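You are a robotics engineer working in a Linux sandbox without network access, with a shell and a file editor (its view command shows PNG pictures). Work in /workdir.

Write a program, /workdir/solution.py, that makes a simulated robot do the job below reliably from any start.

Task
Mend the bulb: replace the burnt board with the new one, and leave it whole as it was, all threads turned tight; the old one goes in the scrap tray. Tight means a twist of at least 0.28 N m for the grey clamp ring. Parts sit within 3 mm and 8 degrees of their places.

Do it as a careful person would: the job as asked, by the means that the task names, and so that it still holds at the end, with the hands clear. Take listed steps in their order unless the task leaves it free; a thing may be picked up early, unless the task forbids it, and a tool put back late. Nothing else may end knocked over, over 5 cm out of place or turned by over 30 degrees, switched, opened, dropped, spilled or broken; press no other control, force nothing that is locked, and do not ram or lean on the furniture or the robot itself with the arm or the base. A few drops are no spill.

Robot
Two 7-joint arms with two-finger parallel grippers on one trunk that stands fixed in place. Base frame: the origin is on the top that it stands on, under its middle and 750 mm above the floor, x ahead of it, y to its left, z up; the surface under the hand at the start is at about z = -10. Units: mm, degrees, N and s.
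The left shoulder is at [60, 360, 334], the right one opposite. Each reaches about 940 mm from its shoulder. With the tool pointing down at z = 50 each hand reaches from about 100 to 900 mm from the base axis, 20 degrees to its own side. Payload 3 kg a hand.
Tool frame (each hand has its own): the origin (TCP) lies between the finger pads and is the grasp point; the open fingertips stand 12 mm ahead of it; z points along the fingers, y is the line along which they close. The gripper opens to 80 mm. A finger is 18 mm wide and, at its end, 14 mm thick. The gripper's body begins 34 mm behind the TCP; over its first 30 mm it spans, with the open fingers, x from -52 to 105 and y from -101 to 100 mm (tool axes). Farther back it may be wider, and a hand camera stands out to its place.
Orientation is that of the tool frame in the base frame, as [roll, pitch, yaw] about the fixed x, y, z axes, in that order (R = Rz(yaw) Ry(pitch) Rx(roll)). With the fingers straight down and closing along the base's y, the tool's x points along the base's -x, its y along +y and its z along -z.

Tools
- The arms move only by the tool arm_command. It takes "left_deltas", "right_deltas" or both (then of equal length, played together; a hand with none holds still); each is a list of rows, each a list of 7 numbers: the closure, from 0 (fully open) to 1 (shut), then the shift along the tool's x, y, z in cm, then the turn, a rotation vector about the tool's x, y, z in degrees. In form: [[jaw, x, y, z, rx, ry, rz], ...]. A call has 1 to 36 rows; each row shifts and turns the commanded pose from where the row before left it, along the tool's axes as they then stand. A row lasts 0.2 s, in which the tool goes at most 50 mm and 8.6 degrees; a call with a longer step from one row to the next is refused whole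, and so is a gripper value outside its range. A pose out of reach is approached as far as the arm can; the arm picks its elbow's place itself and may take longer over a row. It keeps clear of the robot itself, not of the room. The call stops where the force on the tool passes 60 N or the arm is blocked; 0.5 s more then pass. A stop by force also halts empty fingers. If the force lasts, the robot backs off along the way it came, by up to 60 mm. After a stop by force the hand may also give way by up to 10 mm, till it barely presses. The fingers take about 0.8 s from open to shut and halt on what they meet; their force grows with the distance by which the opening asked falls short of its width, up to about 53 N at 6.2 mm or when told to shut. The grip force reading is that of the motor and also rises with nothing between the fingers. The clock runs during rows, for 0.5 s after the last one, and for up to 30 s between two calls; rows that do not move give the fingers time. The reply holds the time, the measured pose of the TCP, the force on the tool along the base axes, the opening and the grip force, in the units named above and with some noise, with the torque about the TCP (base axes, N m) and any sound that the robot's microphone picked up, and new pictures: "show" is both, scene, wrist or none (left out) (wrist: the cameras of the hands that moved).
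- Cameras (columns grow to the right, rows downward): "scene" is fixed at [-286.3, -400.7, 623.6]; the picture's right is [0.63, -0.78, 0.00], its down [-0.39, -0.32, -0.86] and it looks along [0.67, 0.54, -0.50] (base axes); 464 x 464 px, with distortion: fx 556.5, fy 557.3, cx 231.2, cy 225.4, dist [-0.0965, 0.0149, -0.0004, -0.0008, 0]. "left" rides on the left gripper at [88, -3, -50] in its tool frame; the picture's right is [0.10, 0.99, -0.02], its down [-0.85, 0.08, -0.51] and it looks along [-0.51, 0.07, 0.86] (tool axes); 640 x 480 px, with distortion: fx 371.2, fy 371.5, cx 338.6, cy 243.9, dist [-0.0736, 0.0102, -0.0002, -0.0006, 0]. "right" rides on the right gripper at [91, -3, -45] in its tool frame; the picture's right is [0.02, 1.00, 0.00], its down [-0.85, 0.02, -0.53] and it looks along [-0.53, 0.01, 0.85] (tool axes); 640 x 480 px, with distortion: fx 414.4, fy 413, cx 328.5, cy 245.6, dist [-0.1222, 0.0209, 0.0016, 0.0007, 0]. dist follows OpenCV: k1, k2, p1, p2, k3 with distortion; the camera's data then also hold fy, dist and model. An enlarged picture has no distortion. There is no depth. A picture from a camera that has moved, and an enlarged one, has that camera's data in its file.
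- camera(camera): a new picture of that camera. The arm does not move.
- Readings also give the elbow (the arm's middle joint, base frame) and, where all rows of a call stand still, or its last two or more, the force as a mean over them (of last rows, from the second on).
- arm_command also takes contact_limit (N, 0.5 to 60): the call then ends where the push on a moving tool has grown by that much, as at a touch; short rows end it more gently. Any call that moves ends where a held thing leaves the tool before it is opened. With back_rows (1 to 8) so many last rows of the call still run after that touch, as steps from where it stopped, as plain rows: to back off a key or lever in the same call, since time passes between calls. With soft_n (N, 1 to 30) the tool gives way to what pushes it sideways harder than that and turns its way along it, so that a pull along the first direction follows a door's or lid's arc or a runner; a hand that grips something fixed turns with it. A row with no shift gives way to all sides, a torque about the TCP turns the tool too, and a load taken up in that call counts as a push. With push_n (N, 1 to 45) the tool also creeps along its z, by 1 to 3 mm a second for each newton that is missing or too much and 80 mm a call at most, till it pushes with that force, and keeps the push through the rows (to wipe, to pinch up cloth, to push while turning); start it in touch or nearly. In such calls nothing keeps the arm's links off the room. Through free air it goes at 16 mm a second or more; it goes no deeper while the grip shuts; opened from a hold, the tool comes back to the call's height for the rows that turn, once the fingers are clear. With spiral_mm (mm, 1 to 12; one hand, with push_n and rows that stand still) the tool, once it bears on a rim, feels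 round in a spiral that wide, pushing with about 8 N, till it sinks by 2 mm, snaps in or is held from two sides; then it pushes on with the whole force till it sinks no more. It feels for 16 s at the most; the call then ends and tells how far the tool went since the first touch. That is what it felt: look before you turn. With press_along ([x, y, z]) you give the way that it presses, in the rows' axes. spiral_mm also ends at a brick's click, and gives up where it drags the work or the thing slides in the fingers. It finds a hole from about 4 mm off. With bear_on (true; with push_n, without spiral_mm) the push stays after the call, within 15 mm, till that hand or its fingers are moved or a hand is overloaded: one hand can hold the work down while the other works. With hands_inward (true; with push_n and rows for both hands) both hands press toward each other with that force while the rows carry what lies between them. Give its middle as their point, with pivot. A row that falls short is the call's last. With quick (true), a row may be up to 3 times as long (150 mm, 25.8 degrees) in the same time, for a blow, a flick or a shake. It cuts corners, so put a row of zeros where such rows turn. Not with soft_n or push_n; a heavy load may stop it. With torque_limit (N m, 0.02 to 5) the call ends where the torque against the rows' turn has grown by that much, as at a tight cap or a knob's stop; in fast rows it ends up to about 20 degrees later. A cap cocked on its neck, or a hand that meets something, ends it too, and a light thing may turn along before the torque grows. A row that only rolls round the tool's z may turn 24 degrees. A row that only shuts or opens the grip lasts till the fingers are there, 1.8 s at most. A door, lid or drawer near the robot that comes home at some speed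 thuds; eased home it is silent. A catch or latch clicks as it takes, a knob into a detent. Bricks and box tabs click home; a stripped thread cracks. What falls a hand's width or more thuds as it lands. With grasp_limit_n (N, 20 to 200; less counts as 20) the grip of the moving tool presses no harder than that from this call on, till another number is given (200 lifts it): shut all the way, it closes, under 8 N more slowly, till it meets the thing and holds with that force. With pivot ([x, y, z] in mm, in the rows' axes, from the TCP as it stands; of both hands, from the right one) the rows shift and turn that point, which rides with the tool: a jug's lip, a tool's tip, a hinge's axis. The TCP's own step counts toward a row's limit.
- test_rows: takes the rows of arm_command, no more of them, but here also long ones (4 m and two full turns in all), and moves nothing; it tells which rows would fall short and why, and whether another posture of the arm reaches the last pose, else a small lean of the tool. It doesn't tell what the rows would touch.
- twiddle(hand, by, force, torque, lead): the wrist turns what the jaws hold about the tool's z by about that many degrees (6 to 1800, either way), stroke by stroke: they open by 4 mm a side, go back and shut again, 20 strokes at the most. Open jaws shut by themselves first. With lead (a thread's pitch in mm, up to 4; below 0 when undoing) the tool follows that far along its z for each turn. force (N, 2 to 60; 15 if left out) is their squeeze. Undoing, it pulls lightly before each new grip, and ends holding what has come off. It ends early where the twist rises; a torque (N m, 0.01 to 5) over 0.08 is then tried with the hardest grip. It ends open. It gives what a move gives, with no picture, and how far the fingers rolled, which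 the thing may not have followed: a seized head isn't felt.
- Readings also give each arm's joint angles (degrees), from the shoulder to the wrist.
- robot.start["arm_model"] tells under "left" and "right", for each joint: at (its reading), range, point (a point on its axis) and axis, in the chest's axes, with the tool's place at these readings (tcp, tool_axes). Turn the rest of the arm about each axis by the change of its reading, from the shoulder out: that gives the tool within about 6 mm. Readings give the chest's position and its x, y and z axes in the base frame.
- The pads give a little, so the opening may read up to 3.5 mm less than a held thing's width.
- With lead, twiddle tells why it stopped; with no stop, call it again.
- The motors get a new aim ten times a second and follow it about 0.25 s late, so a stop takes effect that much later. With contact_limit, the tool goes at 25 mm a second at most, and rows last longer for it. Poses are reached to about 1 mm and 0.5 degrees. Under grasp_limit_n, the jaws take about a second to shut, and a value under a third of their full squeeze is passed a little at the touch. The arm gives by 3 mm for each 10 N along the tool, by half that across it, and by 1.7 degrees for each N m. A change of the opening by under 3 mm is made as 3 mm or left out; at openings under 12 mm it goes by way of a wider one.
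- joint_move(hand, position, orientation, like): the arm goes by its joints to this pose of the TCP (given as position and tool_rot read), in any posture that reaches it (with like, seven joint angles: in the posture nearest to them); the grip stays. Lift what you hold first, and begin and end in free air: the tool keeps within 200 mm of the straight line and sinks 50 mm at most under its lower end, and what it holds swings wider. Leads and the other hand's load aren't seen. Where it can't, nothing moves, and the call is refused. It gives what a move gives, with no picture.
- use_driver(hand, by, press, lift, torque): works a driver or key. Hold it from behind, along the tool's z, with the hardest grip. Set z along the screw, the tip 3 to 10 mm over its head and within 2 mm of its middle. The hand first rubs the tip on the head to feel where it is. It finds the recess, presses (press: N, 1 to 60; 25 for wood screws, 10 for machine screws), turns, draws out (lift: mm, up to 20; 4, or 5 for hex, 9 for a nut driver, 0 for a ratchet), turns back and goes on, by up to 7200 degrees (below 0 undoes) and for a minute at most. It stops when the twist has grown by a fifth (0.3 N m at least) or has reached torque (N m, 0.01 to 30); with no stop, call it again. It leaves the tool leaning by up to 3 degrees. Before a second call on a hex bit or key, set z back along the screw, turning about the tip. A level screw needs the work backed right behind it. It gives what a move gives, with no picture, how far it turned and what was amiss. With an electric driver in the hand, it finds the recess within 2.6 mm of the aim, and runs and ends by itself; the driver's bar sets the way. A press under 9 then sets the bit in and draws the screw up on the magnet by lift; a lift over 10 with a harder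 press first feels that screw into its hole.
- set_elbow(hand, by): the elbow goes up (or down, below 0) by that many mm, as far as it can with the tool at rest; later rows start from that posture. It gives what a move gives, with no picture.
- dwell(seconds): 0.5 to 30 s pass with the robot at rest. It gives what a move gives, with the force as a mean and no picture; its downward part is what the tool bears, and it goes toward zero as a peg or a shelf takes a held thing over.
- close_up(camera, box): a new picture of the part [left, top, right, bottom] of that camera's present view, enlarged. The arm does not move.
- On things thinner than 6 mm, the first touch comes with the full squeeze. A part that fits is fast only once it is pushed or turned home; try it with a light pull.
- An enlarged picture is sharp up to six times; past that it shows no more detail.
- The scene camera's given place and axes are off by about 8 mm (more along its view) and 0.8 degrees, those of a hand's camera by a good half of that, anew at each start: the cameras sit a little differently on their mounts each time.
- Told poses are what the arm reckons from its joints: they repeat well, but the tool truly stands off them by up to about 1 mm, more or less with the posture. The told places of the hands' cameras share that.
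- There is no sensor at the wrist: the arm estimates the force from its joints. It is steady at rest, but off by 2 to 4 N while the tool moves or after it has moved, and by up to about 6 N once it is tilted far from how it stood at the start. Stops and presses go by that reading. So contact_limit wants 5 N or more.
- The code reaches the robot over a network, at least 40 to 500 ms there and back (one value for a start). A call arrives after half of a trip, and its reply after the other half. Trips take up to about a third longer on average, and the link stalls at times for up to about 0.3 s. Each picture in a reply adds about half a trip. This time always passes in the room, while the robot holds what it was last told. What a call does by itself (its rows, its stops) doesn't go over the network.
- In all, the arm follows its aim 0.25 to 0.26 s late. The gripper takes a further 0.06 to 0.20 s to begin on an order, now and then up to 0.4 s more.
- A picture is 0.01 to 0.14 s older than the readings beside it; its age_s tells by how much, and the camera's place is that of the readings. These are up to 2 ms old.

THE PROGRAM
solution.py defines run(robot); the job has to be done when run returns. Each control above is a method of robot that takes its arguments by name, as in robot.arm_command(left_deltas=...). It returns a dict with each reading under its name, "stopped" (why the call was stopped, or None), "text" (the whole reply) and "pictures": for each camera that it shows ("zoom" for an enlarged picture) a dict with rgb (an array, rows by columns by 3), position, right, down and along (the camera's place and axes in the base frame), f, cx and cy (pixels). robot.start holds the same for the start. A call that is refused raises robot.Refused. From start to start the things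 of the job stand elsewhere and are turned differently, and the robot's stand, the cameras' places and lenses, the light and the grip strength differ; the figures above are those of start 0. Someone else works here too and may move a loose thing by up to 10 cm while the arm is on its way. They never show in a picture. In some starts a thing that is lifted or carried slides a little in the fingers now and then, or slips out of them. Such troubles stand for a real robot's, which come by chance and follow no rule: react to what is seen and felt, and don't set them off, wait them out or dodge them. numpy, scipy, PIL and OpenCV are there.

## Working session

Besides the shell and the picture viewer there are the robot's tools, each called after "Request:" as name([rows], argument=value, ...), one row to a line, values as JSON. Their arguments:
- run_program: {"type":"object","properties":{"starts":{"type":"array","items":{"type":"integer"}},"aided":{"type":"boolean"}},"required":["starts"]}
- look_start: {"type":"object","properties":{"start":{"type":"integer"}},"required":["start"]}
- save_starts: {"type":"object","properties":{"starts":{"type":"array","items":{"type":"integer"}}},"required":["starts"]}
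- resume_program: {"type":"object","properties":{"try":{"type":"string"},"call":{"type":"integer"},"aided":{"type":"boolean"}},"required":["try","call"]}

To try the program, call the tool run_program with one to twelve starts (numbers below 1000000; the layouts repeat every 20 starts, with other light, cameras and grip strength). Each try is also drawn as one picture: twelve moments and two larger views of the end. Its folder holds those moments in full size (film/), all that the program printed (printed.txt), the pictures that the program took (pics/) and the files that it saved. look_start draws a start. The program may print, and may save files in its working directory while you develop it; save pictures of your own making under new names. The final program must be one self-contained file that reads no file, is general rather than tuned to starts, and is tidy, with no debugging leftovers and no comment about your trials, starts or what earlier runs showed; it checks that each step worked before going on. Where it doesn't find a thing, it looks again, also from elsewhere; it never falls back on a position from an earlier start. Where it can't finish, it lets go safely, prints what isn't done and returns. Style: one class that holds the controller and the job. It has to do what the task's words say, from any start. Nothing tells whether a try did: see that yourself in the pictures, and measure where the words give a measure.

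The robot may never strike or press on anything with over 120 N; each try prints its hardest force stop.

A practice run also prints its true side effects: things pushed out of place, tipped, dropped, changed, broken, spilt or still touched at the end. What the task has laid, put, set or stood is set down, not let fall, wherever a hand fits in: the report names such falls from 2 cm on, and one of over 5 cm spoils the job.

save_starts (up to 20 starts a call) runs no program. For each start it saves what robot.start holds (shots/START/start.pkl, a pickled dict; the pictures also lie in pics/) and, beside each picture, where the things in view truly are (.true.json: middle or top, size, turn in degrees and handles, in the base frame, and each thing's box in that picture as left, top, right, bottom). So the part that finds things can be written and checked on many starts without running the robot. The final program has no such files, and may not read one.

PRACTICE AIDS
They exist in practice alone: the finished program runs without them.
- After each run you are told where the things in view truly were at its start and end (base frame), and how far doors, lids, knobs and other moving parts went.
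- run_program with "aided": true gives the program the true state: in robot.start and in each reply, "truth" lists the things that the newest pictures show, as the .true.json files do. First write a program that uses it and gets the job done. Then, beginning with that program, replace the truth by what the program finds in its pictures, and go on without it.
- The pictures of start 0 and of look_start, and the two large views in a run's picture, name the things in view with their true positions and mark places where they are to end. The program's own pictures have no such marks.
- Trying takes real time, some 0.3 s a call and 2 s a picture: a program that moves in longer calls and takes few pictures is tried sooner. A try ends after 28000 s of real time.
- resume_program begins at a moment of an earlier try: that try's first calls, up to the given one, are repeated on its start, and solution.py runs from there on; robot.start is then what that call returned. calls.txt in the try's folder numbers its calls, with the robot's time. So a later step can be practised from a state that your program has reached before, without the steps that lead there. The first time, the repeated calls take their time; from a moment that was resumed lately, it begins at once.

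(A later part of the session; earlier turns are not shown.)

```bash
cd /workdir/dev; cat p0_head.py p1_vision.py
```

```text
"""Mends the LED bulb: dome off, clamp ring off, burnt board into the scrap tray,
new board onto the pins, ring turned tight, dome snapped on.

Lengths are in mm and angles in degrees. A hand pose is [x, y, z, yaw, tilt, lean]; with all
three angles zero the fingers point down and the camera is on the robot's side. A part's place
is a 4 x 4 frame at the middle of its foot, with z along its axis.
"""
import re
from contextlib import suppress
from itertools import combinations, product
from types import SimpleNamespace

import cv2
import numpy as np
from numpy.linalg import inv, norm
from scipy import ndimage
from scipy.optimize import least_squares
from scipy.spatial.transform import Rotation

# Round parts at nominal size, as tubes: inner radius, outer radius, foot, top, top edge radius.
DOME = [(26.3, 29, 0, 46.8, 10.8)]
HEAD = [(0, 29, -4.3, 46.8, 10.8)]
RING = [(21, 25.1, 0.5, 8.2, 0), (17, 25, 8.2, 16.8, 0)]
BOARD = [(0, 19.8, 0, 1.5, 0), (0, 5.8, 1.5, 21, 1), (0, 5, 20, 21, 0)]
BODY = [(0, 20, -45, 0, 0), (0, 29, -15, 0, 0), (0, 21, -15, 5.6, 0)]
FLANGE_HEIGHT = 82.3
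SEAT_HEIGHT = 5.6
PIN_RADIUS = 10.5
LED_RADIUS = 14.8
THREAD_PITCH = 1.5
THREAD_LENGTH = 3.5
TIGHT_TORQUE = 0.28
LEAFLET_LEAN = 30

# The grid of the obstacle map.
CELL = 5.0
MAP_CORNER = np.array([-40.0, -560.0])
MAP_CELLS = (148, 236)
MAP_LAYERS = 62

# Right-hand poses above everything on the bench, from which all of it is seen.
SURVEY = np.array([
    (350, -230, 350, 0, 34, 0), (250, -60, 340, -20, 10, 0), (340, 30, 350, 0, 34, 0),
    (250, 150, 340, 10, 10, 0), (310, 220, 350, 10, 32, 0), (400, 250, 340, 70, 10, 0),
    (410, 220, 340, 140, 5, 0), (390, 190, 340, 205, 0, 0), (410, 20, 340, 180, 5, 0),
    (410, -170, 340, 140, 0, 0), (330, -140, 340, 80, 0, 0)])
# The pose of the idle left hand, and the joint angles that turn its shoulder away from the work.
REST = np.array([300, 520, 620, 0, 0, 0])
REST_JOINTS = [25, -50, -26, 110, -22, 115, -2]
# The right shoulder, and the middle of the table's area that this arm reaches easily.
SHOULDER = np.array([60, -360, 334])
EASY_REACH = np.array([270, 0])
UP = np.array([0, 0, 1, 0, 0, 0])
YAW = np.array([0, 0, 0, 1, 0, 0])
YAWS = np.arange(-240, 241, 10)

# The gripper's body, its camera and the last link as spheres in the tool frame: x, y, z, radius.
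HAND = np.array(
    [(x, y, -42, 8) for x in (-9, 9) for y in np.linspace(-94, 94, 11)]
    + [(0, y, z, 20) for y in (-82, -50, 50, 82) for z in (-62, -87)]
    + [(x, y, z, 4) for x, z in ((-48, -52), (-48, -86), (79, -54), (108, -54), (108, -86)) for y in (-9, 9)]
    + [(-38, 0, -68, 14), (94, 0, -70, 18), (58, 0, -90, 15), (0, -58, -130, 22)]
    + [(0, 0, z, 46) for z in (-135, -175, -215, -260)])
# The forearm as spheres: share of the way from the wrist to the elbow, shift to its left, radius.
FOREARM = np.array([(0, 0, 58), (0, 75, 58), (0.2, 60, 60), (0.4, 30, 70), (0.6, 0, 75)])
LEAST_CLEARANCE = 7


def unit(vectors):
    return vectors / np.maximum(norm(vectors, axis=-1, keepdims=True), 1e-9)


def frame(position=(0, 0, 0), turn=(0, 0, 0)):
    """The frame at a position, turned by a rotation vector."""
    result = np.eye(4)
    result[:3, :3] = Rotation.from_rotvec(turn, degrees=True).as_matrix()
    result[:3, 3] = position
    return result


def transform(place, points):
    return np.asarray(points, float) @ place[:3, :3].T + place[:3, 3]


def circle(radius, height, angles):
    angles = np.radians(angles)
    return np.stack(np.broadcast_arrays(radius * np.cos(angles), radius * np.sin(angles), height), -1)


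def wrap(angle, period=360):
    return (angle + period / 2) % period - period / 2


def hand_frame(poses):
    """The tool frames of one hand pose or of many."""
    poses = np.asarray(poses, float)
    angles = poses[..., [5, 4, 3]] * [1, -1, 1] + [180, 0, 180]
    result = np.tile(np.eye(4), poses.shape[:-1] + (1, 1))
    result[..., :3, :3] = Rotation.from_euler("xyz", angles, degrees=True).as_matrix()
    result[..., :3, 3] = poses[..., :3]
    return result


def tip_drop(poses):
    """How far the lowest corner of the fingertips is below the TCP at these hand poses."""
    tilts = np.radians(poses[:, 4])
    return 12 * np.cos(tilts) + 10 * abs(np.sin(tilts))


def slant(place):
    """How far a part's axis is from upright."""
    return np.degrees(np.arccos(np.clip(place[2, 2], -1, 1)))


def heading(vector):
    return np.degrees(np.arctan2(vector[..., 1], vector[..., 0]))


def along(waypoints, step, turn):
    """Hand poses through the waypoints, at most a step and a turn apart, with a pause at each."""
    poses = [waypoints[0]]
    for start, end in zip(waypoints, waypoints[1:]):
        change = end - start
        count = int(np.ceil(max(norm(change[:3]) / step, abs(change[3:]).sum() / turn) - 1e-6))
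        poses += [start + change * (i + 1) / count for i in range(count)] + [end] * (count > 0)
    return np.array(poses * (2 if len(poses) == 1 else 1), float)


def corner_distance(a, b):
    """Signed distance from a square corner, given the signed distances from its two faces."""
    return np.hypot(np.maximum(a, 0), np.maximum(b, 0)) + np.minimum(np.maximum(a, b), 0)


def block_distance(half_sides, top, points):
    """Signed distance of points, given in its frame, from a block that stands on the table."""
    outline = corner_distance(*np.moveaxis(abs(points[..., :2]) - half_sides, -1, 0))
    return corner_distance(outline, points[..., 2] - top)


def tube_distance(tubes, points):
    """Signed distance of points, given in a part's frame, from that part."""
    r, z = np.hypot(points[..., 0], points[..., 1]), points[..., 2]
    nearest = np.inf
    for inner, outer, foot, top, edge in tubes:
        solid = np.maximum(corner_distance(r - outer + edge, z - top + edge) - edge, foot - z)
        if inner:
            solid = np.maximum(solid, np.minimum(inner - r, top - edge - z) if edge else inner - r)
        nearest = np.minimum(nearest, solid)
    return nearest


class BulbMender:
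    """The controller and the job."""

    def __init__(self, robot):
        self.robot, self.reply = robot, robot.start
        self.mishaps = (RuntimeError, ValueError, cv2.error, robot.Refused)
        self.hand, self.aim, self.opening = "right", np.zeros(6), 80.0
        self.mount, self.camera = np.eye(4), None
        self.white = self.table_tone = self.wear = None
        self.table, self.size = -8.0, 1.0
        self.bulb = self.plate = self.seat = None
        self.tray = self.tray_half = self.leaflet = self.leaflet_half = None
        self.empty = np.zeros(MAP_CELLS + (MAP_LAYERS,), bool)
        self.solid = self.distances = None
        self.parts, self.dome, self.ring, self.old, self.new = [], None, None, None, None
        self.held = self.in_hand = self.held_width = None
        self.snapped = True
        self.retries, self.chance = 0, np.random.default_rng(0)

    def make_part(self, name, tubes, colour, least_likeness, grip_height, grip_width):
        """A loose part at this bulb's size. Its place is None while it is not known."""
        tubes = np.multiply(tubes, self.size)
        skin = []
        for _, outer, foot, top, edge in tubes[:2]:
            for radius, height in ((outer, foot), (outer, (foot + top) / 2), (outer, top - edge), (outer - edge, top)):
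                skin.append(circle(radius, height, np.arange(0, 360, 20)))
        return SimpleNamespace(
            name=name, colour=colour, least_likeness=least_likeness, tubes=tubes, skin=np.concatenate(skin),
            radius=tubes[:, 1].max(), height=tubes[:, 3].max(), middle=np.array([0, 0, tubes[:, 3].max() / 2]),
            grip_height=grip_height * self.size, grip_width=grip_width * self.size,
            place=None, last_seen=self.bulb, last_yaw=None, fell=False)

    # ------------------------------------------------------------------ pictures

    def make_view(self, picture, pose, width):
        """A picture with its lens, the hand's pose and the pixels that the fingers leave free."""
        camera = frame(picture["position"])
        camera[:3, :3] = np.transpose([picture["right"], picture["down"], picture["along"]])
        lens = np.array([[picture["f"], 0, picture["cx"]],
                         [0, picture.get("fy") or picture["f"], picture["cy"]], [0, 0, 1]])
        rgb = np.ascontiguousarray(picture["rgb"], np.uint8)
        view = SimpleNamespace(
            rgb=rgb, log=np.log(cv2.GaussianBlur(rgb.astype(np.float32), (0, 0), 1.0) + 4),
            lens=lens, dist=np.array(picture.get("dist", np.zeros(5)), float), told=camera,
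            tool=hand_frame(pose), free=np.ones(rgb.shape[:2], np.uint8), masks=None, features=None)
        for side in (-1, 1):
            corners = [(face * x, side * (width / 2 + y), z) for face in (-1, 1)
                       for x, y, z in ((10, -1, 12.5), (10, 15, 12.5), (12, -2.5, 0), (13, -1, -26), (13, 30, -26))]
            outline = self.project(view, transform(view.tool, corners))
            cv2.fillConvexPoly(view.free, cv2.convexHull(outline.astype(np.int32)), 0)
        return view

    def eye(self, view):
        """The camera's frame, corrected for how it sits on its mount."""
        return view.told @ self.mount

    def project(self, view, points):
        local = transform(inv(self.eye(view)), points)
        x, y = np.moveaxis(local[..., :2] / np.maximum(local[..., 2:], 1.0), -1, 0)
        k1, k2, p1, p2, k3 = view.dist
        r2 = np.minimum(x * x + y * y, 3.0)
        gain = 1 + r2 * (k1 + r2 * (k2 + r2 * k3)) + 2 * np.clip(p1 * y + p2 * x, -0.02, 0.02)
        return np.stack([x * gain + p2 * r2, y * gain + p1 * r2], -1) * view.lens.diagonal()[:2] + view.lens[:2, 2]

    @staticmethod
    def rays(view, pixels):
        """Unit rays through pixels, in the camera's axes."""
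        flat = cv2.undistortPoints(np.array(pixels, float).reshape(-1, 1, 2), view.lens, view.dist)[:, 0]
        return unit(np.c_[flat, np.ones(len(flat))])

    def sample(self, view, points, *images):
        """Whether each point is in sight, and what the images hold there."""
        column, row = np.moveaxis(np.rint(self.project(view, points)).astype(int), -1, 0)
        rows, columns = view.free.shape
        inside = (row > 2) & (row < rows - 3) & (column > 2) & (column < columns - 3)
        row, column = row * inside, column * inside
        return [inside & (view.free[row, column] > 0)] + [image[row, column] for image in images]

    # ------------------------------------------------------------------ colours

    @staticmethod
    def tones(view):
        """Green over red, green over blue, and brightness, all as logarithms."""
        red, green, blue = np.moveaxis(view.log, -1, 0)
        return np.dstack([green - red, green - blue, (red + green + blue) / 3])

    def learn_colours(self, views):
        """Takes the colour of white things, that of the table and how wear shifts it from views of the bench."""
        whites, tables, shifts = [], [], []
        for view in views:
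            tones = self.tones(view)[::3, ::3][view.rgb[::3, ::3].max(-1) < 245]
            table = np.median(tones[abs(tones[:, 2] - np.percentile(tones[:, 2], 35)) < 0.2], 0)
            tables.append(table)
            whites.append(tones[tones[:, 2] > table[2] + 0.5])
            shifts.append(tones[(abs(tones - table - [-0.11, 0.05, 0.05]) < [0.06, 0.13, 0.18]).all(1)] - table)
        self.white = np.median(np.concatenate(whites), 0) * [1, 1, 0]
        self.table_tone = np.median(tables, 0) - self.white
        shifts = np.concatenate(shifts)
        self.wear = np.median(shifts[:, 1] / shifts[:, 0])

    def masks(self, view):
        """The pixels of each kind of surface."""
        if view.masks is None:
            cyan, yellow, level = np.moveaxis(cv2.blur(self.tones(view), (3, 3)) - self.white, -1, 0)
            table_cyan, table_yellow, table_level = self.table_tone
            green = (cyan + 1.3 * yellow) / (table_cyan + 1.3 * table_yellow)
            plain = np.hypot(cyan - table_cyan, yellow - table_yellow) < 0.06
            level = level - (np.median(level[plain]) if plain.mean() > 0.03 else table_level)
            grey = (abs(cyan - 0.02) < 0.08) & (green < 0.5)
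            paint = ((green > 0.55) & (abs(cyan - table_cyan + 0.03) < 0.17) & (level < 0.35)
                     & (yellow > 0.4 * table_yellow) & (yellow < table_yellow + 0.2))
            faded = (abs(yellow - table_yellow - self.wear * (cyan - table_cyan)) < 0.04) & (abs(level) < 0.28)
            wooden = (yellow > max(0.12, 0.75 * table_yellow)) & (abs(level) < 0.42)
            worn = (abs(cyan - table_cyan + 0.18) < 0.18) & (faded | wooden)
            table = ndimage.binary_propagation(ndimage.binary_erosion(paint, iterations=4), mask=paint | worn)
            table |= ~ndimage.binary_propagation(ndimage.binary_erosion(~table, iterations=4), mask=~table)
            white = grey & (abs(yellow + 0.02) < 0.14) & (level > 0.2)
            shaded = (abs(cyan - 0.02) < 0.08) & (abs(yellow - 0.04) < 0.14) & (green < 0.75) & ~faded
            blue = (cyan - yellow > 0.2) & (yellow < -0.07)
            brown = (cyan < -0.1) & (cyan + yellow > -0.15) & (level < 0.1)
            view.masks = {
                "table": ndimage.binary_erosion(table, iterations=4), "green": paint, "blue": blue, "white": white,
                "red": (cyan < -0.55) & (cyan + yellow < -0.3),
                "grey": ndimage.binary_closing(grey & (abs(yellow + 0.12) < 0.11) & (level < 0.3), iterations=3),
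                "milky": ndimage.binary_propagation(white, mask=white | shaded),
                "new": ndimage.binary_closing(white | blue, iterations=6),
                "burnt": ndimage.binary_closing(brown | grey & (level < -0.5), iterations=6)}
        return view.masks

    def share(self, views, kind, points):
        """The share of the views in which each point shows this kind of surface."""
        hits, seen = np.zeros((2,) + points.shape[:-1])
        for view in views:
            visible, hit = self.sample(view, points, self.masks(view)[kind])
            hits += hit & visible
            seen += visible
        return hits / np.maximum(seen, min(2, len(views)))

    def layer(self, height):
        """The map's cells at a height over the table."""
        cells = np.moveaxis(np.indices(MAP_CELLS), 0, -1) * CELL + MAP_CORNER
        return np.dstack([cells, np.full(MAP_CELLS, self.table + height)])

    # ------------------------------------------------------------------ calibration

    def matches(self, views):
        """Features seen in two views: both view numbers and both rays."""
        sift = cv2.SIFT_create(1200, contrastThreshold=0.02, enable_precise_upscale=True)
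        for view in views:
            if view.features is None:
                grey = cv2.createCLAHE(2, (4, 4)).apply(cv2.cvtColor(view.rgb, cv2.COLOR_RGB2GRAY))
                keys, marks = sift.detectAndCompute(grey, cv2.erode(view.free, np.ones((25, 25))))
                view.features = self.rays(view, [key.pt for key in keys]), np.sqrt(marks / marks.sum(1, keepdims=True))
        found = []
        for (i, a), (j, b) in combinations(enumerate(views), 2):
            nearest = cv2.BFMatcher().knnMatch(a.features[1], b.features[1], k=2)
            pairs = [(m.queryIdx, m.trainIdx) for m, other in nearest if m.distance < 0.78 * other.distance]
            if len(pairs) < 8 or norm(a.told[:3, 3] - b.told[:3, 3]) < 30:
                continue
            first, second = np.transpose(pairs)
            rows = np.c_[np.tile([i, j], (len(pairs), 1)), a.features[0][first], b.features[0][second]]
            miss = self.skew(rows[:, 2:5] @ a.told[:3, :3].T, rows[:, 5:8] @ b.told[:3, :3].T,
                             b.told[:3, 3] - a.told[:3, 3])
            rows = rows[abs(miss) < 0.05]
            if len(rows) >= 8:
                found.append(rows[::max(1, len(rows) // 60)])
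        if len(found) < 6:
            raise RuntimeError("the pictures have too little in common to check the camera")
        return np.concatenate(found)

    @staticmethod
    def skew(first, second, baseline):
        """The angle (radians) by which two rays miss each other."""
        across = np.cross(unit(baseline), first), np.cross(unit(baseline), second)
        return (across[0] * second).sum(-1) / np.hypot(norm(across[0], axis=-1), norm(across[1], axis=-1))

    def calibrate(self, views):
        """Finds how the camera sits on its mount from matched features."""
        found = self.matches(views)
        first, second = found[:, :2].astype(int).T
        told = np.array([view.told for view in views])
        mount_spread, view_spread = np.repeat([5.0, 0.5], 3), np.repeat([0.3, 0.04], 3)

        def sight_lines(errors):
            each = errors[:6] * mount_spread + errors[6:].reshape(-1, 6) * view_spread
            axes = told[:, :3, :3] @ Rotation.from_rotvec(each[:, 3:], degrees=True).as_matrix()
            eyes = told[:, :3, 3] + np.einsum("nij,nj->ni", told[:, :3, :3], each[:, :3])
            return (np.einsum("nij,nj->ni", axes[first], found[:, 2:5]),
                    np.einsum("nij,nj->ni", axes[second], found[:, 5:8]), eyes[second] - eyes[first])

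        def misfit(errors, tolerance):
            miss = self.skew(*sight_lines(errors))
            return np.r_[np.sign(miss) * np.sqrt(np.log1p((miss / tolerance) ** 2)), errors]

        errors = np.zeros(6 + 6 * len(views))
        for tolerance in (0.01, 0.003, 0.0012):
            errors = least_squares(misfit, errors, args=(tolerance,), max_nfev=12).x
        self.mount = frame(*(errors[:6] * mount_spread).reshape(2, 3))

    def feature_points(self, views):
        """Where the matched features lie."""
        found = self.matches(views)
        eyes = np.array([self.eye(view) for view in views])[found[:, :2].astype(int).T]
        first, second = np.einsum("knij,nkj->kni", eyes[..., :3, :3], found[:, 2:].reshape(-1, 2, 3))
        baseline, across = eyes[1, :, :3, 3] - eyes[0, :, :3, 3], np.cross(first, second)
        depths = (np.cross(baseline, second) * across).sum(1) / (across ** 2).sum(1)
        return (eyes[0, :, :3, 3] + first * depths[:, None])[abs(self.skew(first, second, baseline)) < 0.002]

    # ------------------------------------------------------------------ fitting round parts

    @staticmethod
    def outline(tubes, eye):
        """The visible edge points of a part and their directions, in its frame."""
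        angles = np.arange(0, 360, 7.5)
        facing, distance = np.degrees(np.arctan2(eye[1], eye[0])), norm(eye[:2])
        points, tangents = [], []
        for inner, outer, foot, top, edge in tubes:
            for radius, height in product((inner, outer), [foot] if edge else [foot, top]):
                if radius > 0:
                    points.append(circle(radius, height, angles))
                    tangents.append(circle(1, 0, angles + 90))
            if edge:
                core, around = circle(outer - edge, top - edge, angles), circle(1, 0, angles + 90)
                bulge = unit(np.cross(around, eye - core))
                bulge *= np.sign(bulge[:, 2:])
                outward = (bulge[:, :2] * core[:, :2]).sum(1) > 0
                points.append((core + edge * bulge)[outward])
                tangents.append(around[outward])
            if distance > outer:
                for side in (-1, 1):
                    limb = facing + side * np.degrees(np.arccos(outer / distance))
                    points.append(circle(outer, np.arange(foot + 1, top - edge, 2.0), limb))
                    tangents.append(np.tile([0, 0, 1.0], (len(points[-1]), 1)))
        points, tangents = np.concatenate(points), np.concatenate(tangents)
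        sight = points[:, None] + unit(eye - points)[:, None] * np.arange(0, 70, 0.7)[:, None]
        visible = tube_distance(tubes, sight).min(1) > -0.2
        return points[visible], tangents[visible]

    def edges(self, view, tubes, place, reach):
        """Outline points in sight, their normals, how far along these an edge lies (nan: none), its contrast."""
        eye = self.eye(view)[:3, 3]
        points, tangents = self.outline(tubes, transform(inv(place), eye))
        points, tangents = transform(place, points), tangents @ place[:3, :3].T
        visible = self.sample(view, points)[0]
        points, tangents = points[visible], tangents[visible]
        normals = unit(np.cross(tangents, points - eye))
        if not len(points):
            return np.zeros((0, 8))
        pixel = norm(points.mean(0) - eye) / view.lens[0, 0]
        step = max(pixel, 0.15, reach / 8)
        offsets = np.arange(-20, 21) * step
        profile = 0
        for aside in (-2, 0, 2):
            line = (points + aside * step * tangents)[:, None] + normals[:, None] * offsets[:, None]
            profile = profile + cv2.remap(view.log, self.project(view, line).astype(np.float32), None,
                                          cv2.INTER_LINEAR, borderMode=cv2.BORDER_REPLICATE) / 3
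        contrast = norm(profile[:, 3:-1] - profile[:, 1:-3], axis=-1)
        slope = norm(np.exp(profile[:, 2:]) - np.exp(profile[:, :-2]), axis=-1)
        before, here, after = slope[:, :-2], slope[:, 1:-1], slope[:, 2:]
        at = offsets[2:-2] + step * (after - before) / np.maximum(4 * here - 2 * before - 2 * after, 1e-6)
        merit = (here >= np.maximum(before, after)) * (contrast > 0.05) * contrast / (contrast + 0.15)
        merit = merit * np.exp(-0.5 * (at / max(reach, pixel)) ** 2)
        best = np.arange(len(points)), merit.argmax(1)
        return np.c_[points, normals, np.where(merit[best] > 0.01, at[best], np.nan), contrast[best]]

    def fit(self, views, tubes, place, spread, axes=np.eye(3), reach=4.0):
        """Moves a part's model onto the edges in the views.

        spread tells how far it may shift along and turn about the axes, and grow.
        Gives the place, the growth and the share of the outline that lies on an edge.
        """
        tubes, spread = np.array(tubes, float), np.array(spread, float)
        moved, growth = np.zeros(7), 1.0
        for window in np.geomspace(reach, 0.4, 8):
            found = np.concatenate([self.edges(view, tubes * growth, place, window) for view in views])
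            points, normals, offsets = np.split(found[np.isfinite(found[:, 6])], [3, 6], axis=1)
            if len(points) < 15:
                return place, growth, 0.0
            arms = points - place[:3, 3]
            slopes = np.c_[normals @ axes, np.radians(np.cross(arms, normals) @ axes), (arms * normals).sum(1)] * spread
            change = np.zeros(7)
            for _ in range(4):
                misses = offsets[:, 0] - slopes @ change
                weighted = slopes.T / (window ** 2 + 4 * misses ** 2)
                change = np.linalg.solve(weighted @ slopes + np.eye(7), weighted @ offsets[:, 0] - moved)
            moved += change
            change = change * spread
            place = frame(place[:3, 3] + axes @ change[:3], axes @ change[3:6]) @ frame(-place[:3, 3]) @ place
            growth *= 1 + change[6]
        return place, growth, (abs(misses) < 0.6).sum() / len(found)
```

```bash
cd /workdir/dev; cat p2_find.py p3_move.py
```

```text
    # ------------------------------------------------------------------ finding things

    @staticmethod
    def peaks(score, least, count):
        """The indices of the highest separate peaks of a score over the map."""
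        found = np.argwhere((score == ndimage.maximum_filter(score, 11)) & (score > least))
        return sorted(map(tuple, found), key=lambda cell: -score[cell])[:count]

    def find_bulb(self, views):
        """A white dome over a blue vice: sets the bulb's frame and size, the table's height and the plate's frame."""
        white, blue = self.share(views, "white", self.layer(105)), self.share(views, "blue", self.layer(32))
        score = (cv2.blur(white, (7, 7)) - cv2.blur(white, (25, 25))) * cv2.blur(blue, (13, 13))
        fits = []
        for cell, size in product(self.peaks(score, 0.01, 3), (0.9, 0.95, 1.0, 1.05, 1.1)):
            guess = frame(self.layer(FLANGE_HEIGHT * size)[cell])
            place, growth, support = self.fit(views, np.multiply(HEAD, size), guess, [8, 8, 8, 0, 0, 0, 0.05], reach=6)
            fits.append((support, size * growth, place))
        support, self.size, self.bulb = max(fits, key=lambda fit: fit[0], default=(0, 1.0, None))
        if support < 0.55:
            return False
        self.table = self.bulb[2, 3] - FLANGE_HEIGHT * self.size
        rim = np.clip(circle(100, 10, np.arange(0, 360, 4)), [-64, -44, 0], [64, 44, 10]) * self.size
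        plates = [frame([*self.bulb[:2, 3], self.table], [0, 0, yaw]) for yaw in range(0, 180, 2)]
        self.plate = min(plates, key=lambda plate: self.share(views, "green", transform(plate, rim)).sum())
        return True

    def find_tray(self, views):
        """The red tray: sets its frame and its half length and width."""
        labels, count = ndimage.label(self.share(views, "red", self.layer(20)) > 0.6)
        for label in range(1, count + 1):
            cells = self.layer(0)[labels == label][:, :2].astype(np.float32)
            middle, sides, yaw = cv2.minAreaRect(cells)
            if 60 < min(sides) and 85 < max(sides) < 170 and len(cells) * CELL ** 2 > 0.8 * np.prod(sides):
                self.tray = frame([*middle, self.table], [0, 0, yaw])
                self.tray_half = np.array(sides) / 2 + 1
                return True
        return False

    def find_leaflet(self, views):
        """The leaning leaflet: sets its half width and its frame, at the middle of its foot with x into its face."""
        points, most = self.feature_points(views), 60
        points = points[abs(points[:, 2] - self.table - 160) < 140]
        for yaw in range(-30, 31) if len(points) > most else ():
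            face = frame([0, 0, self.table], [0, 0, yaw]) @ frame(turn=[0, LEAFLET_LEAN, 0])
            depths, sides, _ = transform(inv(face), points).T
            depth = np.median(depths)
            sides = sides[abs(depths - depth) < 3]
            if len(sides) > most:
                most, ends = len(sides), np.percentile(sides, [1, 99])
                self.leaflet = face @ frame([depth, ends.mean(), depth * np.tan(np.radians(LEAFLET_LEAN))])
                self.leaflet_half = np.ptp(ends) / 2 + 20

    def sightings(self, part, views):
        """Places where something of a part's colour and size lies."""
        heights = np.arange(5, 200, 10)
        points = np.stack([self.layer(height) for height in heights], 2)
        share, gaps = np.stack([(self.share(views, part.colour, layer), self.job_room(layer, part))
                                for layer in np.moveaxis(points, 2, 0)], -1)
        share = ndimage.grey_closing(share ** 2, (7, 7, 1))
        share[(self.own_room(self.layer(0)) < 5)[..., None] | (gaps < 1)] = 0
        span, rise = 2 * int(part.radius * 0.8 / CELL) + 1, int(part.radius / 5) + 1
        inner = ndimage.uniform_filter(share, (span, span, 1))
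        around = ndimage.uniform_filter(share, (2 * span + 3, 2 * span + 3, 1))
        score = inner * (inner - np.maximum(around, np.roll(inner, -rise, 2)))
        aside = norm(points[..., :2] - self.bulb[:2, 3], axis=-1)
        score[(heights > np.where(aside < 60, 130, 30)) | (aside < 35) & (heights < 75)] = 0
        score[ndimage.binary_erosion(self.solid[:, :, 16], iterations=3)] = 0
        score *= (score > 0.02) * np.exp(-norm(points[..., :2] - part.last_seen[:2, 3], axis=-1) / 600)
        anywhere = self.peaks(score, 0, 7 + 2 * self.retries)
        on_bare_table = self.peaks(score * ~self.solid[:, :, :1], 0, 4 + self.retries)
        return [points[cell] for cell in dict.fromkeys(anywhere + on_bare_table)]

    def recognise(self, part, views, centre, *hints):
        """How a part lies near a point, on whichever face, and how well that fits the views."""
        views = sorted((view for view in views if self.sample(view, centre)[0]),
                       key=lambda view: norm(view.told[:3, 3] - centre))[:5]
        if len(views) < 2:
            return frame(centre), 0.0
        cube = centre + np.moveaxis(np.mgrid[-28:29, -28:29, -28:29], 0, -1) * 2.5
        room = np.minimum(self.job_room(cube, part), cube[..., 2] - self.table)
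        hull = ndimage.gaussian_filter(self.share(views, part.colour, cube) ** 2 * (room > -3), 0.8)
        floor = max((cube[28, 28, :, 2] - room[28, 28])[abs(room[28, 28]) < 1.5], default=self.table)
        tilts = [(tilt, yaw) for tilt in range(0, 181, 15)
                 for yaw in np.linspace(0, 360, 1 + int(23 * np.sin(np.radians(tilt))), endpoint=False)]
        turns = Rotation.from_rotvec([circle(tilt, 0, yaw) for tilt, yaw in tilts], degrees=True)
        skins = np.einsum("nij,pj->npi", turns.as_matrix(), part.skin - part.middle)
        guesses = [*hints] + [frame([*centre[:2] + shift, floor]) for shift in product((-7, 0, 7), repeat=2)]
        for resting in (True, False):
            middles = np.outer(self.table - centre[2] - skins[..., 2].min(1), [0, 0, resting])
            moves = np.r_[np.zeros((1, 3)), np.eye(3), -np.eye(3)] * [1, 1, not resting]
            for step in (16, 8, 8, 4, 4, 4, 2, 2, 2, 1, 1):
                options = middles[:, None] + step * moves
                cells = np.moveaxis(options[:, :, None] + skins[:, None], -1, 0) / 2.5 + 28
                cover = ndimage.map_coordinates(hull, cells, order=1).mean(-1)
                middles = options[np.arange(len(tilts)), cover.argmax(1)]
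            guesses += [frame(centre + middles[i], turns[i].as_rotvec(degrees=True)) @ frame(-part.middle)
                        for i in {0, len(tilts) - 1, *np.argsort(-cover.max(1))[:6]}]
        best = max((self.judge(part, views, guess) for guess in guesses), key=lambda verdict: verdict[2])
        flips = [best[0], best[0] @ frame(2 * part.middle, [180, 0, 0])]
        return max([best] + [self.judge(part, views, guess) for guess in flips], key=lambda verdict: verdict[2])[:2]

    def judge(self, part, views, guess):
        """Fits a part from a guess; gives its place, its likeness, and that weighted by the edges explained."""
        place, _, support = self.fit(views, part.tubes, guess, [5, 5, 3, 6, 6, 6, 0], reach=3)
        skin = transform(place, part.skin)
        hover = min(skin[:, 2].min() - self.table, self.job_room(skin, part).min())
        likeness = support * self.cover(part, views, place) ** 0.5 * np.interp(hover, [-6, -4, 6, 10], [0, 1, 1, 0.7])
        # Views from one side alone leave the size open, and plain white discs are common.
        sights = unit(np.array([view.told[:3, 3] for view in views]) - place[:3, 3])
        likeness *= np.interp(np.degrees(norm(sights[:, None] - sights, axis=-1).max()), [5, 25], [0.85, 1])
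        if part is self.new and not self.share(views, "blue", transform(place, np.outer([8, 12, 16], UP[:3]))).any():
            likeness *= 0.8
        offsets, contrasts = np.concatenate([self.edges(view, part.tubes, place, 0.5) for view in views]).T[6:]
        return place, likeness, likeness ** 2 * np.minimum(contrasts[abs(offsets) < 0.6], 0.6).sum()

    def cover(self, part, views, place):
        """The share of a part so placed that shows its colour."""
        skin = transform(place, part.middle + 0.92 * (part.skin - part.middle))
        seen = np.concatenate([self.sample(view, skin, self.masks(view)[part.colour]) for view in views], 1)
        return seen.all(0).sum() / max(seen[0].sum(), 20)

    def yellow_spots(self, view, place, radius):
        """The rays to small yellow things near a frame, and where they cross its x-y plane."""
        eye = self.eye(view)
        yellow = (view.log[..., :2] + [0, 0.25]).min(-1) - view.log[..., 2]
        disc = circle(np.arange(6, 18.1, 0.5)[:, None], 0, np.arange(0, 360, 3))
        visible, tones = self.sample(view, transform(place, disc), yellow)
        plain, peak = np.percentile(tones[visible], [50, 99.5]) if visible.any() else (0, 1)
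        least = np.clip(plain, -0.1, 0.25) + np.clip(0.45 * (peak - plain), 0.15, 0.55)
        _, _, stats, pixels = cv2.connectedComponentsWithStats((yellow > least).astype(np.uint8))
        rays = self.rays(view, np.nan_to_num(pixels)) @ eye[:3, :3].T
        depths = (place[:3, 3] - eye[:3, 3]) @ place[:3, 2] / (rays @ place[:3, 2])
        areas = stats[:, cv2.CC_STAT_AREA] * (depths / view.lens[0, 0]) ** 2 * (rays @ eye[:3, 2]) ** 3
        spots = transform(inv(place), eye[:3, 3] + rays * depths[:, None])[:, :2]
        keep = (areas > 2.5) & (areas < 25) & (norm(spots, axis=1) < radius)
        return rays[keep], spots[keep]

    def fit_leds(self, view, guess, spread, axes=np.eye(3)):
        """The new board's place from its ring of LEDs, with x through its holes; None if not there."""
        leds = circle(LED_RADIUS, 2.0, np.arange(15, 360, 30)) * self.size
        rays, spots = self.yellow_spots(view, guess @ frame([0, 0, leds[0, 2]]), 32)
        spots, pattern = spots @ [1, 1j], leds[:, :2] @ [1, 1j]
        best, place = 3.0, None
        for (a, b), other in product(combinations(spots, 2), pattern[[2, 3, 4, -2, -3, -4]]):
            turn = (b - a) / (other - pattern[0])
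            middle = a - turn * pattern[0]
            merit = np.exp(-abs(middle + turn * pattern[:, None] - spots).min(1) ** 2 / 2).sum()
            if merit > best and abs(abs(turn) - 1) < 0.15:
                best, place = merit, guess @ frame([middle.real, middle.imag, 0], [0, 0, np.angle(turn, deg=True)])
        if place is None:
            return None

        def placed(change):
            change = (change * spread).reshape(2, 3) @ axes.T
            return frame(place[:3, 3] + change[0], change[1]) @ frame(-place[:3, 3]) @ place

        def misses(change):
            lines = transform(placed(change), leds) - self.eye(view)[:3, 3]
            return np.cross(lines[:, None], rays)

        change = np.zeros(6)
        for tolerance in (3.0, 1.2, 0.5):
            pairs = norm(misses(change), axis=-1) < tolerance
            if pairs.sum() < 4:
                return None
            change = least_squares(lambda x: np.r_[misses(x)[pairs].ravel() / 0.1, x], change, loss="soft_l1").x
        options = [placed(change) @ frame(turn=[0, 0, spin]) for spin in range(0, 180, 30)]
        return max(options, key=lambda option: self.chip_match(view, option) + 8 * abs(option[:3, 0] @ guess[:3, 0]))

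    def chip_match(self, view, place):
        """How well a board so placed has its black chips and its holes where the view shows them."""
        x, y = np.mgrid[-13:13.1:0.5, -13:13.1:0.5].reshape(2, -1)
        chips, holes = (abs(x) < 2.7) & (abs(abs(y) - 10) < 1.7), np.hypot(abs(x) - PIN_RADIUS, y) < 1.8
        points = np.c_[x, y, 1.5 + chips] * self.size
        eye = transform(inv(place), self.eye(view)[:3, 3])
        sight = points[:, None] + unit(eye - points)[:, None] * np.arange(40)[:, None]
        visible, level = self.sample(view, transform(place, points), view.log[..., 0])
        visible &= tube_distance(self.new.tubes[1:], sight).min(1) > 0.6
        if not visible.any():
            return 0.0
        dark = np.clip((np.percentile(level[visible], 70) - level - 0.5) * 3, -1, 1)
        return dark[visible & chips].sum() + np.maximum(dark[visible & holes], 0).sum()

    def find_pins(self, views):
        """The frame of the board's seat, with x through the two pins; None if they are not seen."""
        level = self.bulb @ frame([0, 0, (SEAT_HEIGHT + 4) * self.size])
        sights, first = [], None
        for view in views:
            rays, spots = self.yellow_spots(view, level, (PIN_RADIUS + 4) * self.size)
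            if len(spots) == 2:
                first = spots[0] if first is None else first
                sights.append((self.eye(view)[:3, 3], rays[np.argsort(spots @ first)]))
        if len(sights) < 2:
            return None
        pins = []
        for side in (0, 1):
            across = [(np.eye(3) - np.outer(rays[side], rays[side]), eye) for eye, rays in sights]
            pins.append(np.linalg.solve(sum(a for a, _ in across), sum(a @ eye for a, eye in across)))
        line, middle = pins[1] - pins[0], np.mean(pins, 0)
        if abs(norm(line) - 2 * PIN_RADIUS * self.size) > 2:
            return None
        return frame([*middle[:2], self.bulb[2, 3] + SEAT_HEIGHT * self.size],
                     [0, 0, np.degrees(np.arctan2(line[1], line[0]))])

    # ------------------------------------------------------------------ the room

    def carve(self, views):
        """Marks as empty all space through which the views show the table; the rest may be solid."""
        for view, level in product(views, range(MAP_LAYERS)):
            unknown = ~self.empty[..., level]
            points = self.layer((level + 1) * CELL)[unknown]
            self.empty[unknown, level] = np.all(self.sample(view, points, self.masks(view)["table"]), 0)
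        standing = np.logical_and.accumulate(~self.empty, 2)
        self.solid = ndimage.maximum_filter(standing, (15, 15, 1)) & ~self.empty

    def chart(self):
        """Takes the robot and the things of the job out of the map; works out the distance to the rest."""
        cells = self.layer(0)
        ahead, aside = cells[..., 0], abs(cells[..., 1])
        self.empty[(ahead < 90) | (ahead < 185) & (aside > 220)] = True
        self.empty[norm(cells[..., :2] - self.bulb[:2, 3], axis=-1) < 88 * self.size] = True
        self.empty[(abs(transform(inv(self.tray), cells)[..., :2]) < self.tray_half + 18).all(-1), :24] = True
        if self.leaflet is not None:
            depths, sides, _ = np.moveaxis(transform(inv(self.leaflet), cells), -1, 0)
            self.empty[(depths > -15) & (abs(sides) < self.leaflet_half)] = True
        if self.new.place is not None:
            self.empty[norm(cells[..., :2] - self.new.place[:2, 3], axis=-1) < 36, :16] = True
        self.carve([])
        # A rod too thin to be seen may stand up from the top of a thing.
        tops = self.solid.sum(2)
        tops *= (tops == ndimage.maximum_filter(tops, 11)) & (tops >= 11)
        self.solid |= np.arange(self.solid.shape[2]) < 2 * ndimage.maximum_filter(tops, 5)[..., None]
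< truncated lines 233-264 >
...  cells = np.moveaxis((points - [*MAP_CORNER, self.table + CELL]) / CELL, -1, 0)
        over = np.maximum(cells[2] - MAP_LAYERS + 1, 0) * CELL
        mapped = np.hypot(ndimage.map_coordinates(self.distances, cells, order=1, mode="nearest"), over) - 8
        return np.min([mapped, 585 - points[..., 0], self.own_room(points), self.job_room(points, ignore)], 0)

    # ------------------------------------------------------------------ planning

    def wrists(self, tools):
        """Where the wrist stands from the shoulder, in the arm's usual posture."""
        axis = tools[:, :3, 2]
        flange = tools[:, :3, 3] - 207 * axis - SHOULDER
        return flange - 88 * unit(flange - axis * (flange * axis).sum(1, keepdims=True))

    def slack(self, poses):
        """How far hand poses are from the ends of the arm's reach, of the wrist's turn and of its bend.

        A wrist that is bent beyond straight flips over, and the arm is then not where it is planned to be.
        """
        tools = hand_frame(poses)
        wrists = self.wrists(tools)
        turn = poses[:, 3] - heading(wrists)
        folded = np.hypot(norm(wrists[:, :2], axis=1), np.maximum(wrists[:, 2], 0))
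        forearms, left = unit(wrists - self.elbows(wrists)), unit(np.cross(wrists, tools[:, :3, 2]))
        bend = np.degrees(np.arcsin((np.cross(forearms, tools[:, :3, 2]) * left).sum(1)))
        return np.min([folded - 218, 680 - norm(wrists, axis=1), turn + 90, 160 - turn, 1.5 * (bend - 5)], 0)

    @staticmethod
    def elbows(wrists):
        """Where the elbow stands from the shoulder when it is as high as it can be."""
        span = norm(wrists, axis=1, keepdims=True)
        foot = np.clip((span ** 2 + 327 ** 2 - 393 ** 2) / (2 * span), -326, 326)
        upward = unit([0, 0, 1] - wrists * wrists[:, 2:] / span ** 2)
        return unit(wrists) * foot + upward * np.sqrt(327 ** 2 - foot ** 2)

    def forearms(self, tools):
        """The middles of the forearm's spheres."""
        wrists = self.wrists(tools)
        axes = np.stack([self.elbows(wrists) - wrists, unit(np.cross(wrists, tools[:, :3, 2]))], 1)
        return SHOULDER + wrists[:, None] + FOREARM[:, :2] @ axes

    def clearance(self, poses, opening, ignore=None):
        """How freely the arm, the hand and what it holds stand at these poses."""
        tools, half = hand_frame(poses), opening / 2
        fingers = [(x, side * (half + y), z, radius) for side in (-1, 1) for x, y, z, radius in (
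            (-6, 4, 8, 4), (6, 4, 8, 4), (-6, 11, 8, 4), (6, 11, 8, 4), (0, 10, -6, 11), (0, 15, -23, 13))]
        load = []
        if self.held is not None and self.held is not ignore:
            load = [(*point, 2) for point in transform(self.in_hand, self.held.skin[::2])]
        spheres = np.array(fingers + load + list(HAND))
        points = np.einsum("nij,pj->npi", tools[:, :3, :3], spheres[:, :3]) + tools[:, None, :3, 3]
        points, radii = np.concatenate([points, self.forearms(tools)], 1), np.r_[spheres[:, 3], FOREARM[:, 2]]
        gaps = np.minimum(self.room(points, ignore) - radii, 2 * (points[..., 2] - radii - self.table))
        gaps[:, :len(fingers)] *= 3
        return gaps.min(1)

    def merits(self, poses, opening, ignore=None, lift=0):
        """How good poses are that are come down to from a lift above; minus infinity if they won't do.

        After several mishaps tighter poses will do, if there are no others.
        """
        both = np.concatenate([poses, poses + lift * UP])
        merit = np.full(len(both), -np.inf)
        slack = self.slack(both)
        reachable = np.flatnonzero(slack > 0)
        for first in range(0, len(reachable), 500):
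            batch = reachable[first:first + 500]
            gaps = self.clearance(both[batch], opening, ignore)
            lack = np.maximum(LEAST_CLEARANCE - gaps, 0)
            merit[batch] = np.where(lack > 4 * max(self.retries - 1, 0), -np.inf, np.minimum(gaps, 28) - 10 * lack)
        return (merit + 0.3 * np.minimum(slack, 30)).reshape(2, -1).min(0)

    def allowed(self, waypoints):
        """Whether the robot says that the hand can go through these poses."""
        rows = self.rows(along([self.aim, *waypoints], 200, 40))
        try:
            return "fall short" not in self.robot.test_rows(**{f"{self.hand}_deltas": rows})["text"]
        except self.robot.Refused:
            return False

    def free_run(self, waypoints, ends, margin):
        """The pose up to which a way is free. Next to the ends of a move, less than the margin will do."""
        poses = np.r_[ends, along(waypoints, 8, 4)]
        gaps, slack = self.clearance(poses, self.width()), self.slack(poses)
        apart = norm((poses[:, None] - ends) * (1 - UP), axis=-1)
        needs = np.minimum((np.minimum(gaps[:2] - 1.5, 5) + 0.3 * apart).min(1), margin)
        free = (gaps > needs) & (slack > min(*slack[:2], 0) - 3)
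        return poses[2 + np.cumprod(free[3:]).sum()]

    def search_route(self, ends, margin):
        """A free way between two poses, grown at random from both until they meet; None if they don't."""
        weights, span = np.array([1, 1, 1, 2, 4, 4]), np.array([110, 110, 300, 90, 15, 0])
        trees = [[[end]] for end in ends]
        for number in range(400):
            target = self.chance.uniform(ends.min(0), ends.max(0)) + span * self.chance.uniform(UP - 1, 1) ** 3
            for tree in trees[::(-1) ** number]:
                way = tree[norm(([way[-1] for way in tree] - target) * weights, axis=1).argmin()]
                target = self.free_run([way[-1], target], ends, margin)
                tree.append(way + [target])
            if np.allclose(trees[0][-1][-1], trees[1][-1][-1]):
                route, rest = [ends[0]], trees[0][-1][1:] + trees[1][-1][::-1]
                while rest:
                    direct = [np.allclose(self.free_run([route[-1], pose], ends, margin), pose) for pose in rest]
                    farthest = max(np.flatnonzero(direct), default=0)
                    route, rest = route + [rest[farthest]], rest[farthest + 1:]
                return route
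        return None

    def routes(self, goal):
        """Free ways to a pose, each with the step to take it in: first up, across and down, then any."""
        ends = np.array([self.aim, goal])
        for rise in range(0, 330, 20):
            route = [self.aim, *ends + np.outer(ends[:, 2].max() + rise - ends[:, 2], UP), goal]
            if np.allclose(self.free_run(route, ends, 15), goal):
                yield route, 35
                break
        for margin in (15, LEAST_CLEARANCE - 1):
            route = self.search_route(ends, margin)
            if route is not None:
                yield route, 20

    def approach(self, poses, merits, lift=0):
        """Brings the hand to a lift above the best of the poses that it can get to; gives that pose.

        After a mishap chance has a say, so that the same choice is not made over and over.
        """
        merits = merits + self.chance.normal(0, max(self.retries - 1, 0), len(poses))
        self.raise_elbow()
        for _ in range(12):
            if not np.isfinite(merits).any():
                break
            pose = poses[merits.argmax()]
            merits[merits.argmax()] = -np.inf
            for route, step in self.routes(pose + lift * UP):
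                if self.allowed([*route, pose]):
                    self.follow(route, step)
                    return pose.copy()
            merits -= 12 * np.exp(-norm(poses - pose, axis=1) / 40)
        raise RuntimeError("the hand finds no free way")

    def follow(self, route, step):
        """Takes a route; where it ends by coming down among the things, the hand feels its way."""
        goal = route[-1]
        low = goal[2] < min(route[-2][2] - 1, self.table + 110)
        self.drive(*route[:len(route) - low], step=step)
        self.raise_elbow()
        if low and self.feel_down(goal, 14, 5):
            self.drive(self.aim + 25 * UP, step=8)
            raise RuntimeError("the hand touched something that it had not seen")
        self.raise_elbow()
        self.aim = self.measured() - 0.6 * np.clip(self.measured() - self.aim, -1.2, 1.2)

    def travel(self, pose):
        self.approach(np.array([pose], float), [0])

    # ------------------------------------------------------------------ the arm

    def read(self, name):
        return np.array(self.reply[f"{self.hand}_{name}"], float)

    def width(self):
        return float(self.read("grip_width"))

    def measured(self):
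        roll, pitch, yaw = self.read("tool_rot")
        return np.r_[self.read("position"), self.aim[3:] + wrap([yaw - 180, -pitch, roll - 180] - self.aim[3:])]

    def rows(self, poses):
        """The rows that lead through these poses."""
        tools = hand_frame(poses)
        steps = inv(tools[:-1]) @ tools[1:]
        turns = Rotation.from_matrix(steps[:, :3, :3]).as_rotvec(degrees=True)
        return np.c_[np.full(len(steps), 1 - self.opening / 80), steps[:, :3, 3] / 10, turns].tolist()

    def drive(self, *waypoints, step=40, turn=8, **limits):
        """Moves the hand through the waypoints; tells whether a limit ended the move early."""
        poses = along([self.aim, *waypoints], step, turn)
        for first in range(0, len(poses) - 1, 35):
            stretch = poses[first:first + 36]
            self.reply = self.robot.arm_command(**{f"{self.hand}_deltas": self.rows(stretch)}, **limits)
            self.listen()
            stopped, short = self.reply["stopped"], "out of reach" in self.reply["text"]
            self.aim = self.measured() if stopped or short or "push_n" in limits else stretch[-1]
            self.check_grip()
            if short or stopped and not re.search("asked|two sides", stopped):
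                raise RuntimeError(f"the arm did not get there: {stopped or 'out of reach'}")
            if stopped:
                if "contact_limit" in limits:
                    line = along(stretch, 0.1, turn)
                    self.aim = line[norm(line - self.aim, axis=1).argmin()]
                return True
        return False

    def raise_elbow(self):
        """Puts the elbow back on top, where the plans take it to be, if it has wandered to one side."""
        top = SHOULDER + self.elbows(self.wrists(hand_frame([self.aim])))[0]
        astray = top - self.read("elbow")
        if norm(astray) > 75:
            with suppress(self.robot.Refused):
                self.reply = self.robot.set_elbow(hand=self.hand, by=float(max(astray[2], 10)))

    def listen(self):
        """Notes whether the dome's catch was last heard to take or to let go."""
        for word in re.findall(r"pop|snap", self.reply["text"].partition("heard")[2]):
            self.snapped = word == "snap"

    def check_grip(self):
        if self.held is not None and self.width() < 0.7 * self.held_width:
            part, self.held = self.held, None
            part.last_seen, part.fell = hand_frame(self.aim) @ self.in_hand, True
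            raise RuntimeError(f"the {part.name} slipped out of the fingers")

    def set_jaws(self, opening, force=200):
        self.opening = min(opening, 80.0)
        self.drive(grasp_limit_n=force)

    def feel_down(self, pose, force=7, step=4):
        """Goes slowly to a pose; tells whether the hand touched something on the way."""
        return self.drive(pose, step=step, contact_limit=force)

    def take_over(self, hand):
        """Goes on with this hand, lifted above everything on the bench."""
        self.hand, self.aim = hand, np.zeros(6)
        self.aim = self.measured()
        self.drive(self.aim + max(400 - self.aim[2], 0) * UP)

    # ------------------------------------------------------------------ looking

    def look(self):
        """A view from the hand's camera; what the hand holds is left out of it."""
        view = self.make_view(self.robot.camera(camera=self.hand)["pictures"][self.hand], self.measured(), self.width())
        self.camera = SimpleNamespace(on_tool=inv(view.tool) @ view.told, lens=view.lens, shape=view.free.shape)
        if self.held is not None:
            outline = self.project(view, transform(view.tool @ self.in_hand, 1.15 * self.held.skin))
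            cv2.fillConvexPoly(view.free, cv2.convexHull(outline.astype(np.int32)), 0)
        return view

    def look_closely(self, point, radius):
        """An enlarged view of what lies within a radius of a point."""
        local = transform(inv(hand_frame(self.measured()) @ self.camera.on_tool @ self.mount), point)
        whole = np.array(self.camera.shape[::-1])
        half = whole * np.clip(radius * self.camera.lens[0, 0] / local[2] / whole[1], 0.09, 0.5)
        middle = np.clip((self.camera.lens @ local)[:2] / local[2], half, whole - half)
        reply = self.robot.close_up(camera=self.hand, box=[int(edge) for edge in (*middle - half, *middle + half)])
        return self.make_view(reply["pictures"]["zoom"], self.measured(), self.width())

    def look_around(self, point, distance, count, radius=None):
        """Views of a point from several sides; enlarged ones if a radius is given."""
        options = np.array(list(product(YAWS[::2], (-15, 0, 15, 30), (1, 1.25, 1.6, 2.1))))
        poses = np.zeros((len(options), 6))
        poses[:, 3:5] = options[:, :2]
        cameras = hand_frame(poses) @ self.camera.on_tool
        sights = cameras[:, :3, :3] @ unit(np.array([0, -0.08, 1]))
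        poses[:, :3] = point - cameras[:, :3, 3] - sights * distance * options[:, 2:]
        lines = point - sights[:, None] * np.linspace(45, distance * options[:, 2:], 25, axis=1)
        merits = (self.merits(poses, self.width()) - 25 * options[:, 2] - 0.1 * abs(options[:, 1])
                  + 1.5 * np.clip(self.room(lines).min(1), -20, 15) + np.minimum(self.slack(poses), 26))
        views, apart, spare_tries = [], np.full(len(poses), 50.0), 2 if self.held is None else 0
        while len(views) < count:
            try:
                self.approach(poses, merits + apart - 0.04 * norm(poses - self.aim, axis=1))
            except RuntimeError:
                if not spare_tries:
                    raise
                spare_tries -= 1
                merits -= 60 * np.exp(-norm(poses - self.aim, axis=1) / 80)
                continue
            views.append(self.look() if radius is None else self.look_closely(point, radius))
            cosines = np.clip(sights @ unit(point - views[-1].told[:3, 3]), -1, 1)
            apart = np.minimum(apart, np.degrees(np.arccos(cosines)))
        return views

    def sweep(self, poses):
        """Views of the whole bench from high above it."""
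        if self.distances is not None:
            self.travel(poses[0])
        views = []
        for pose in poses:
            if self.allowed([pose]):
                self.drive(pose)
                views.append(self.look())
        return views
```

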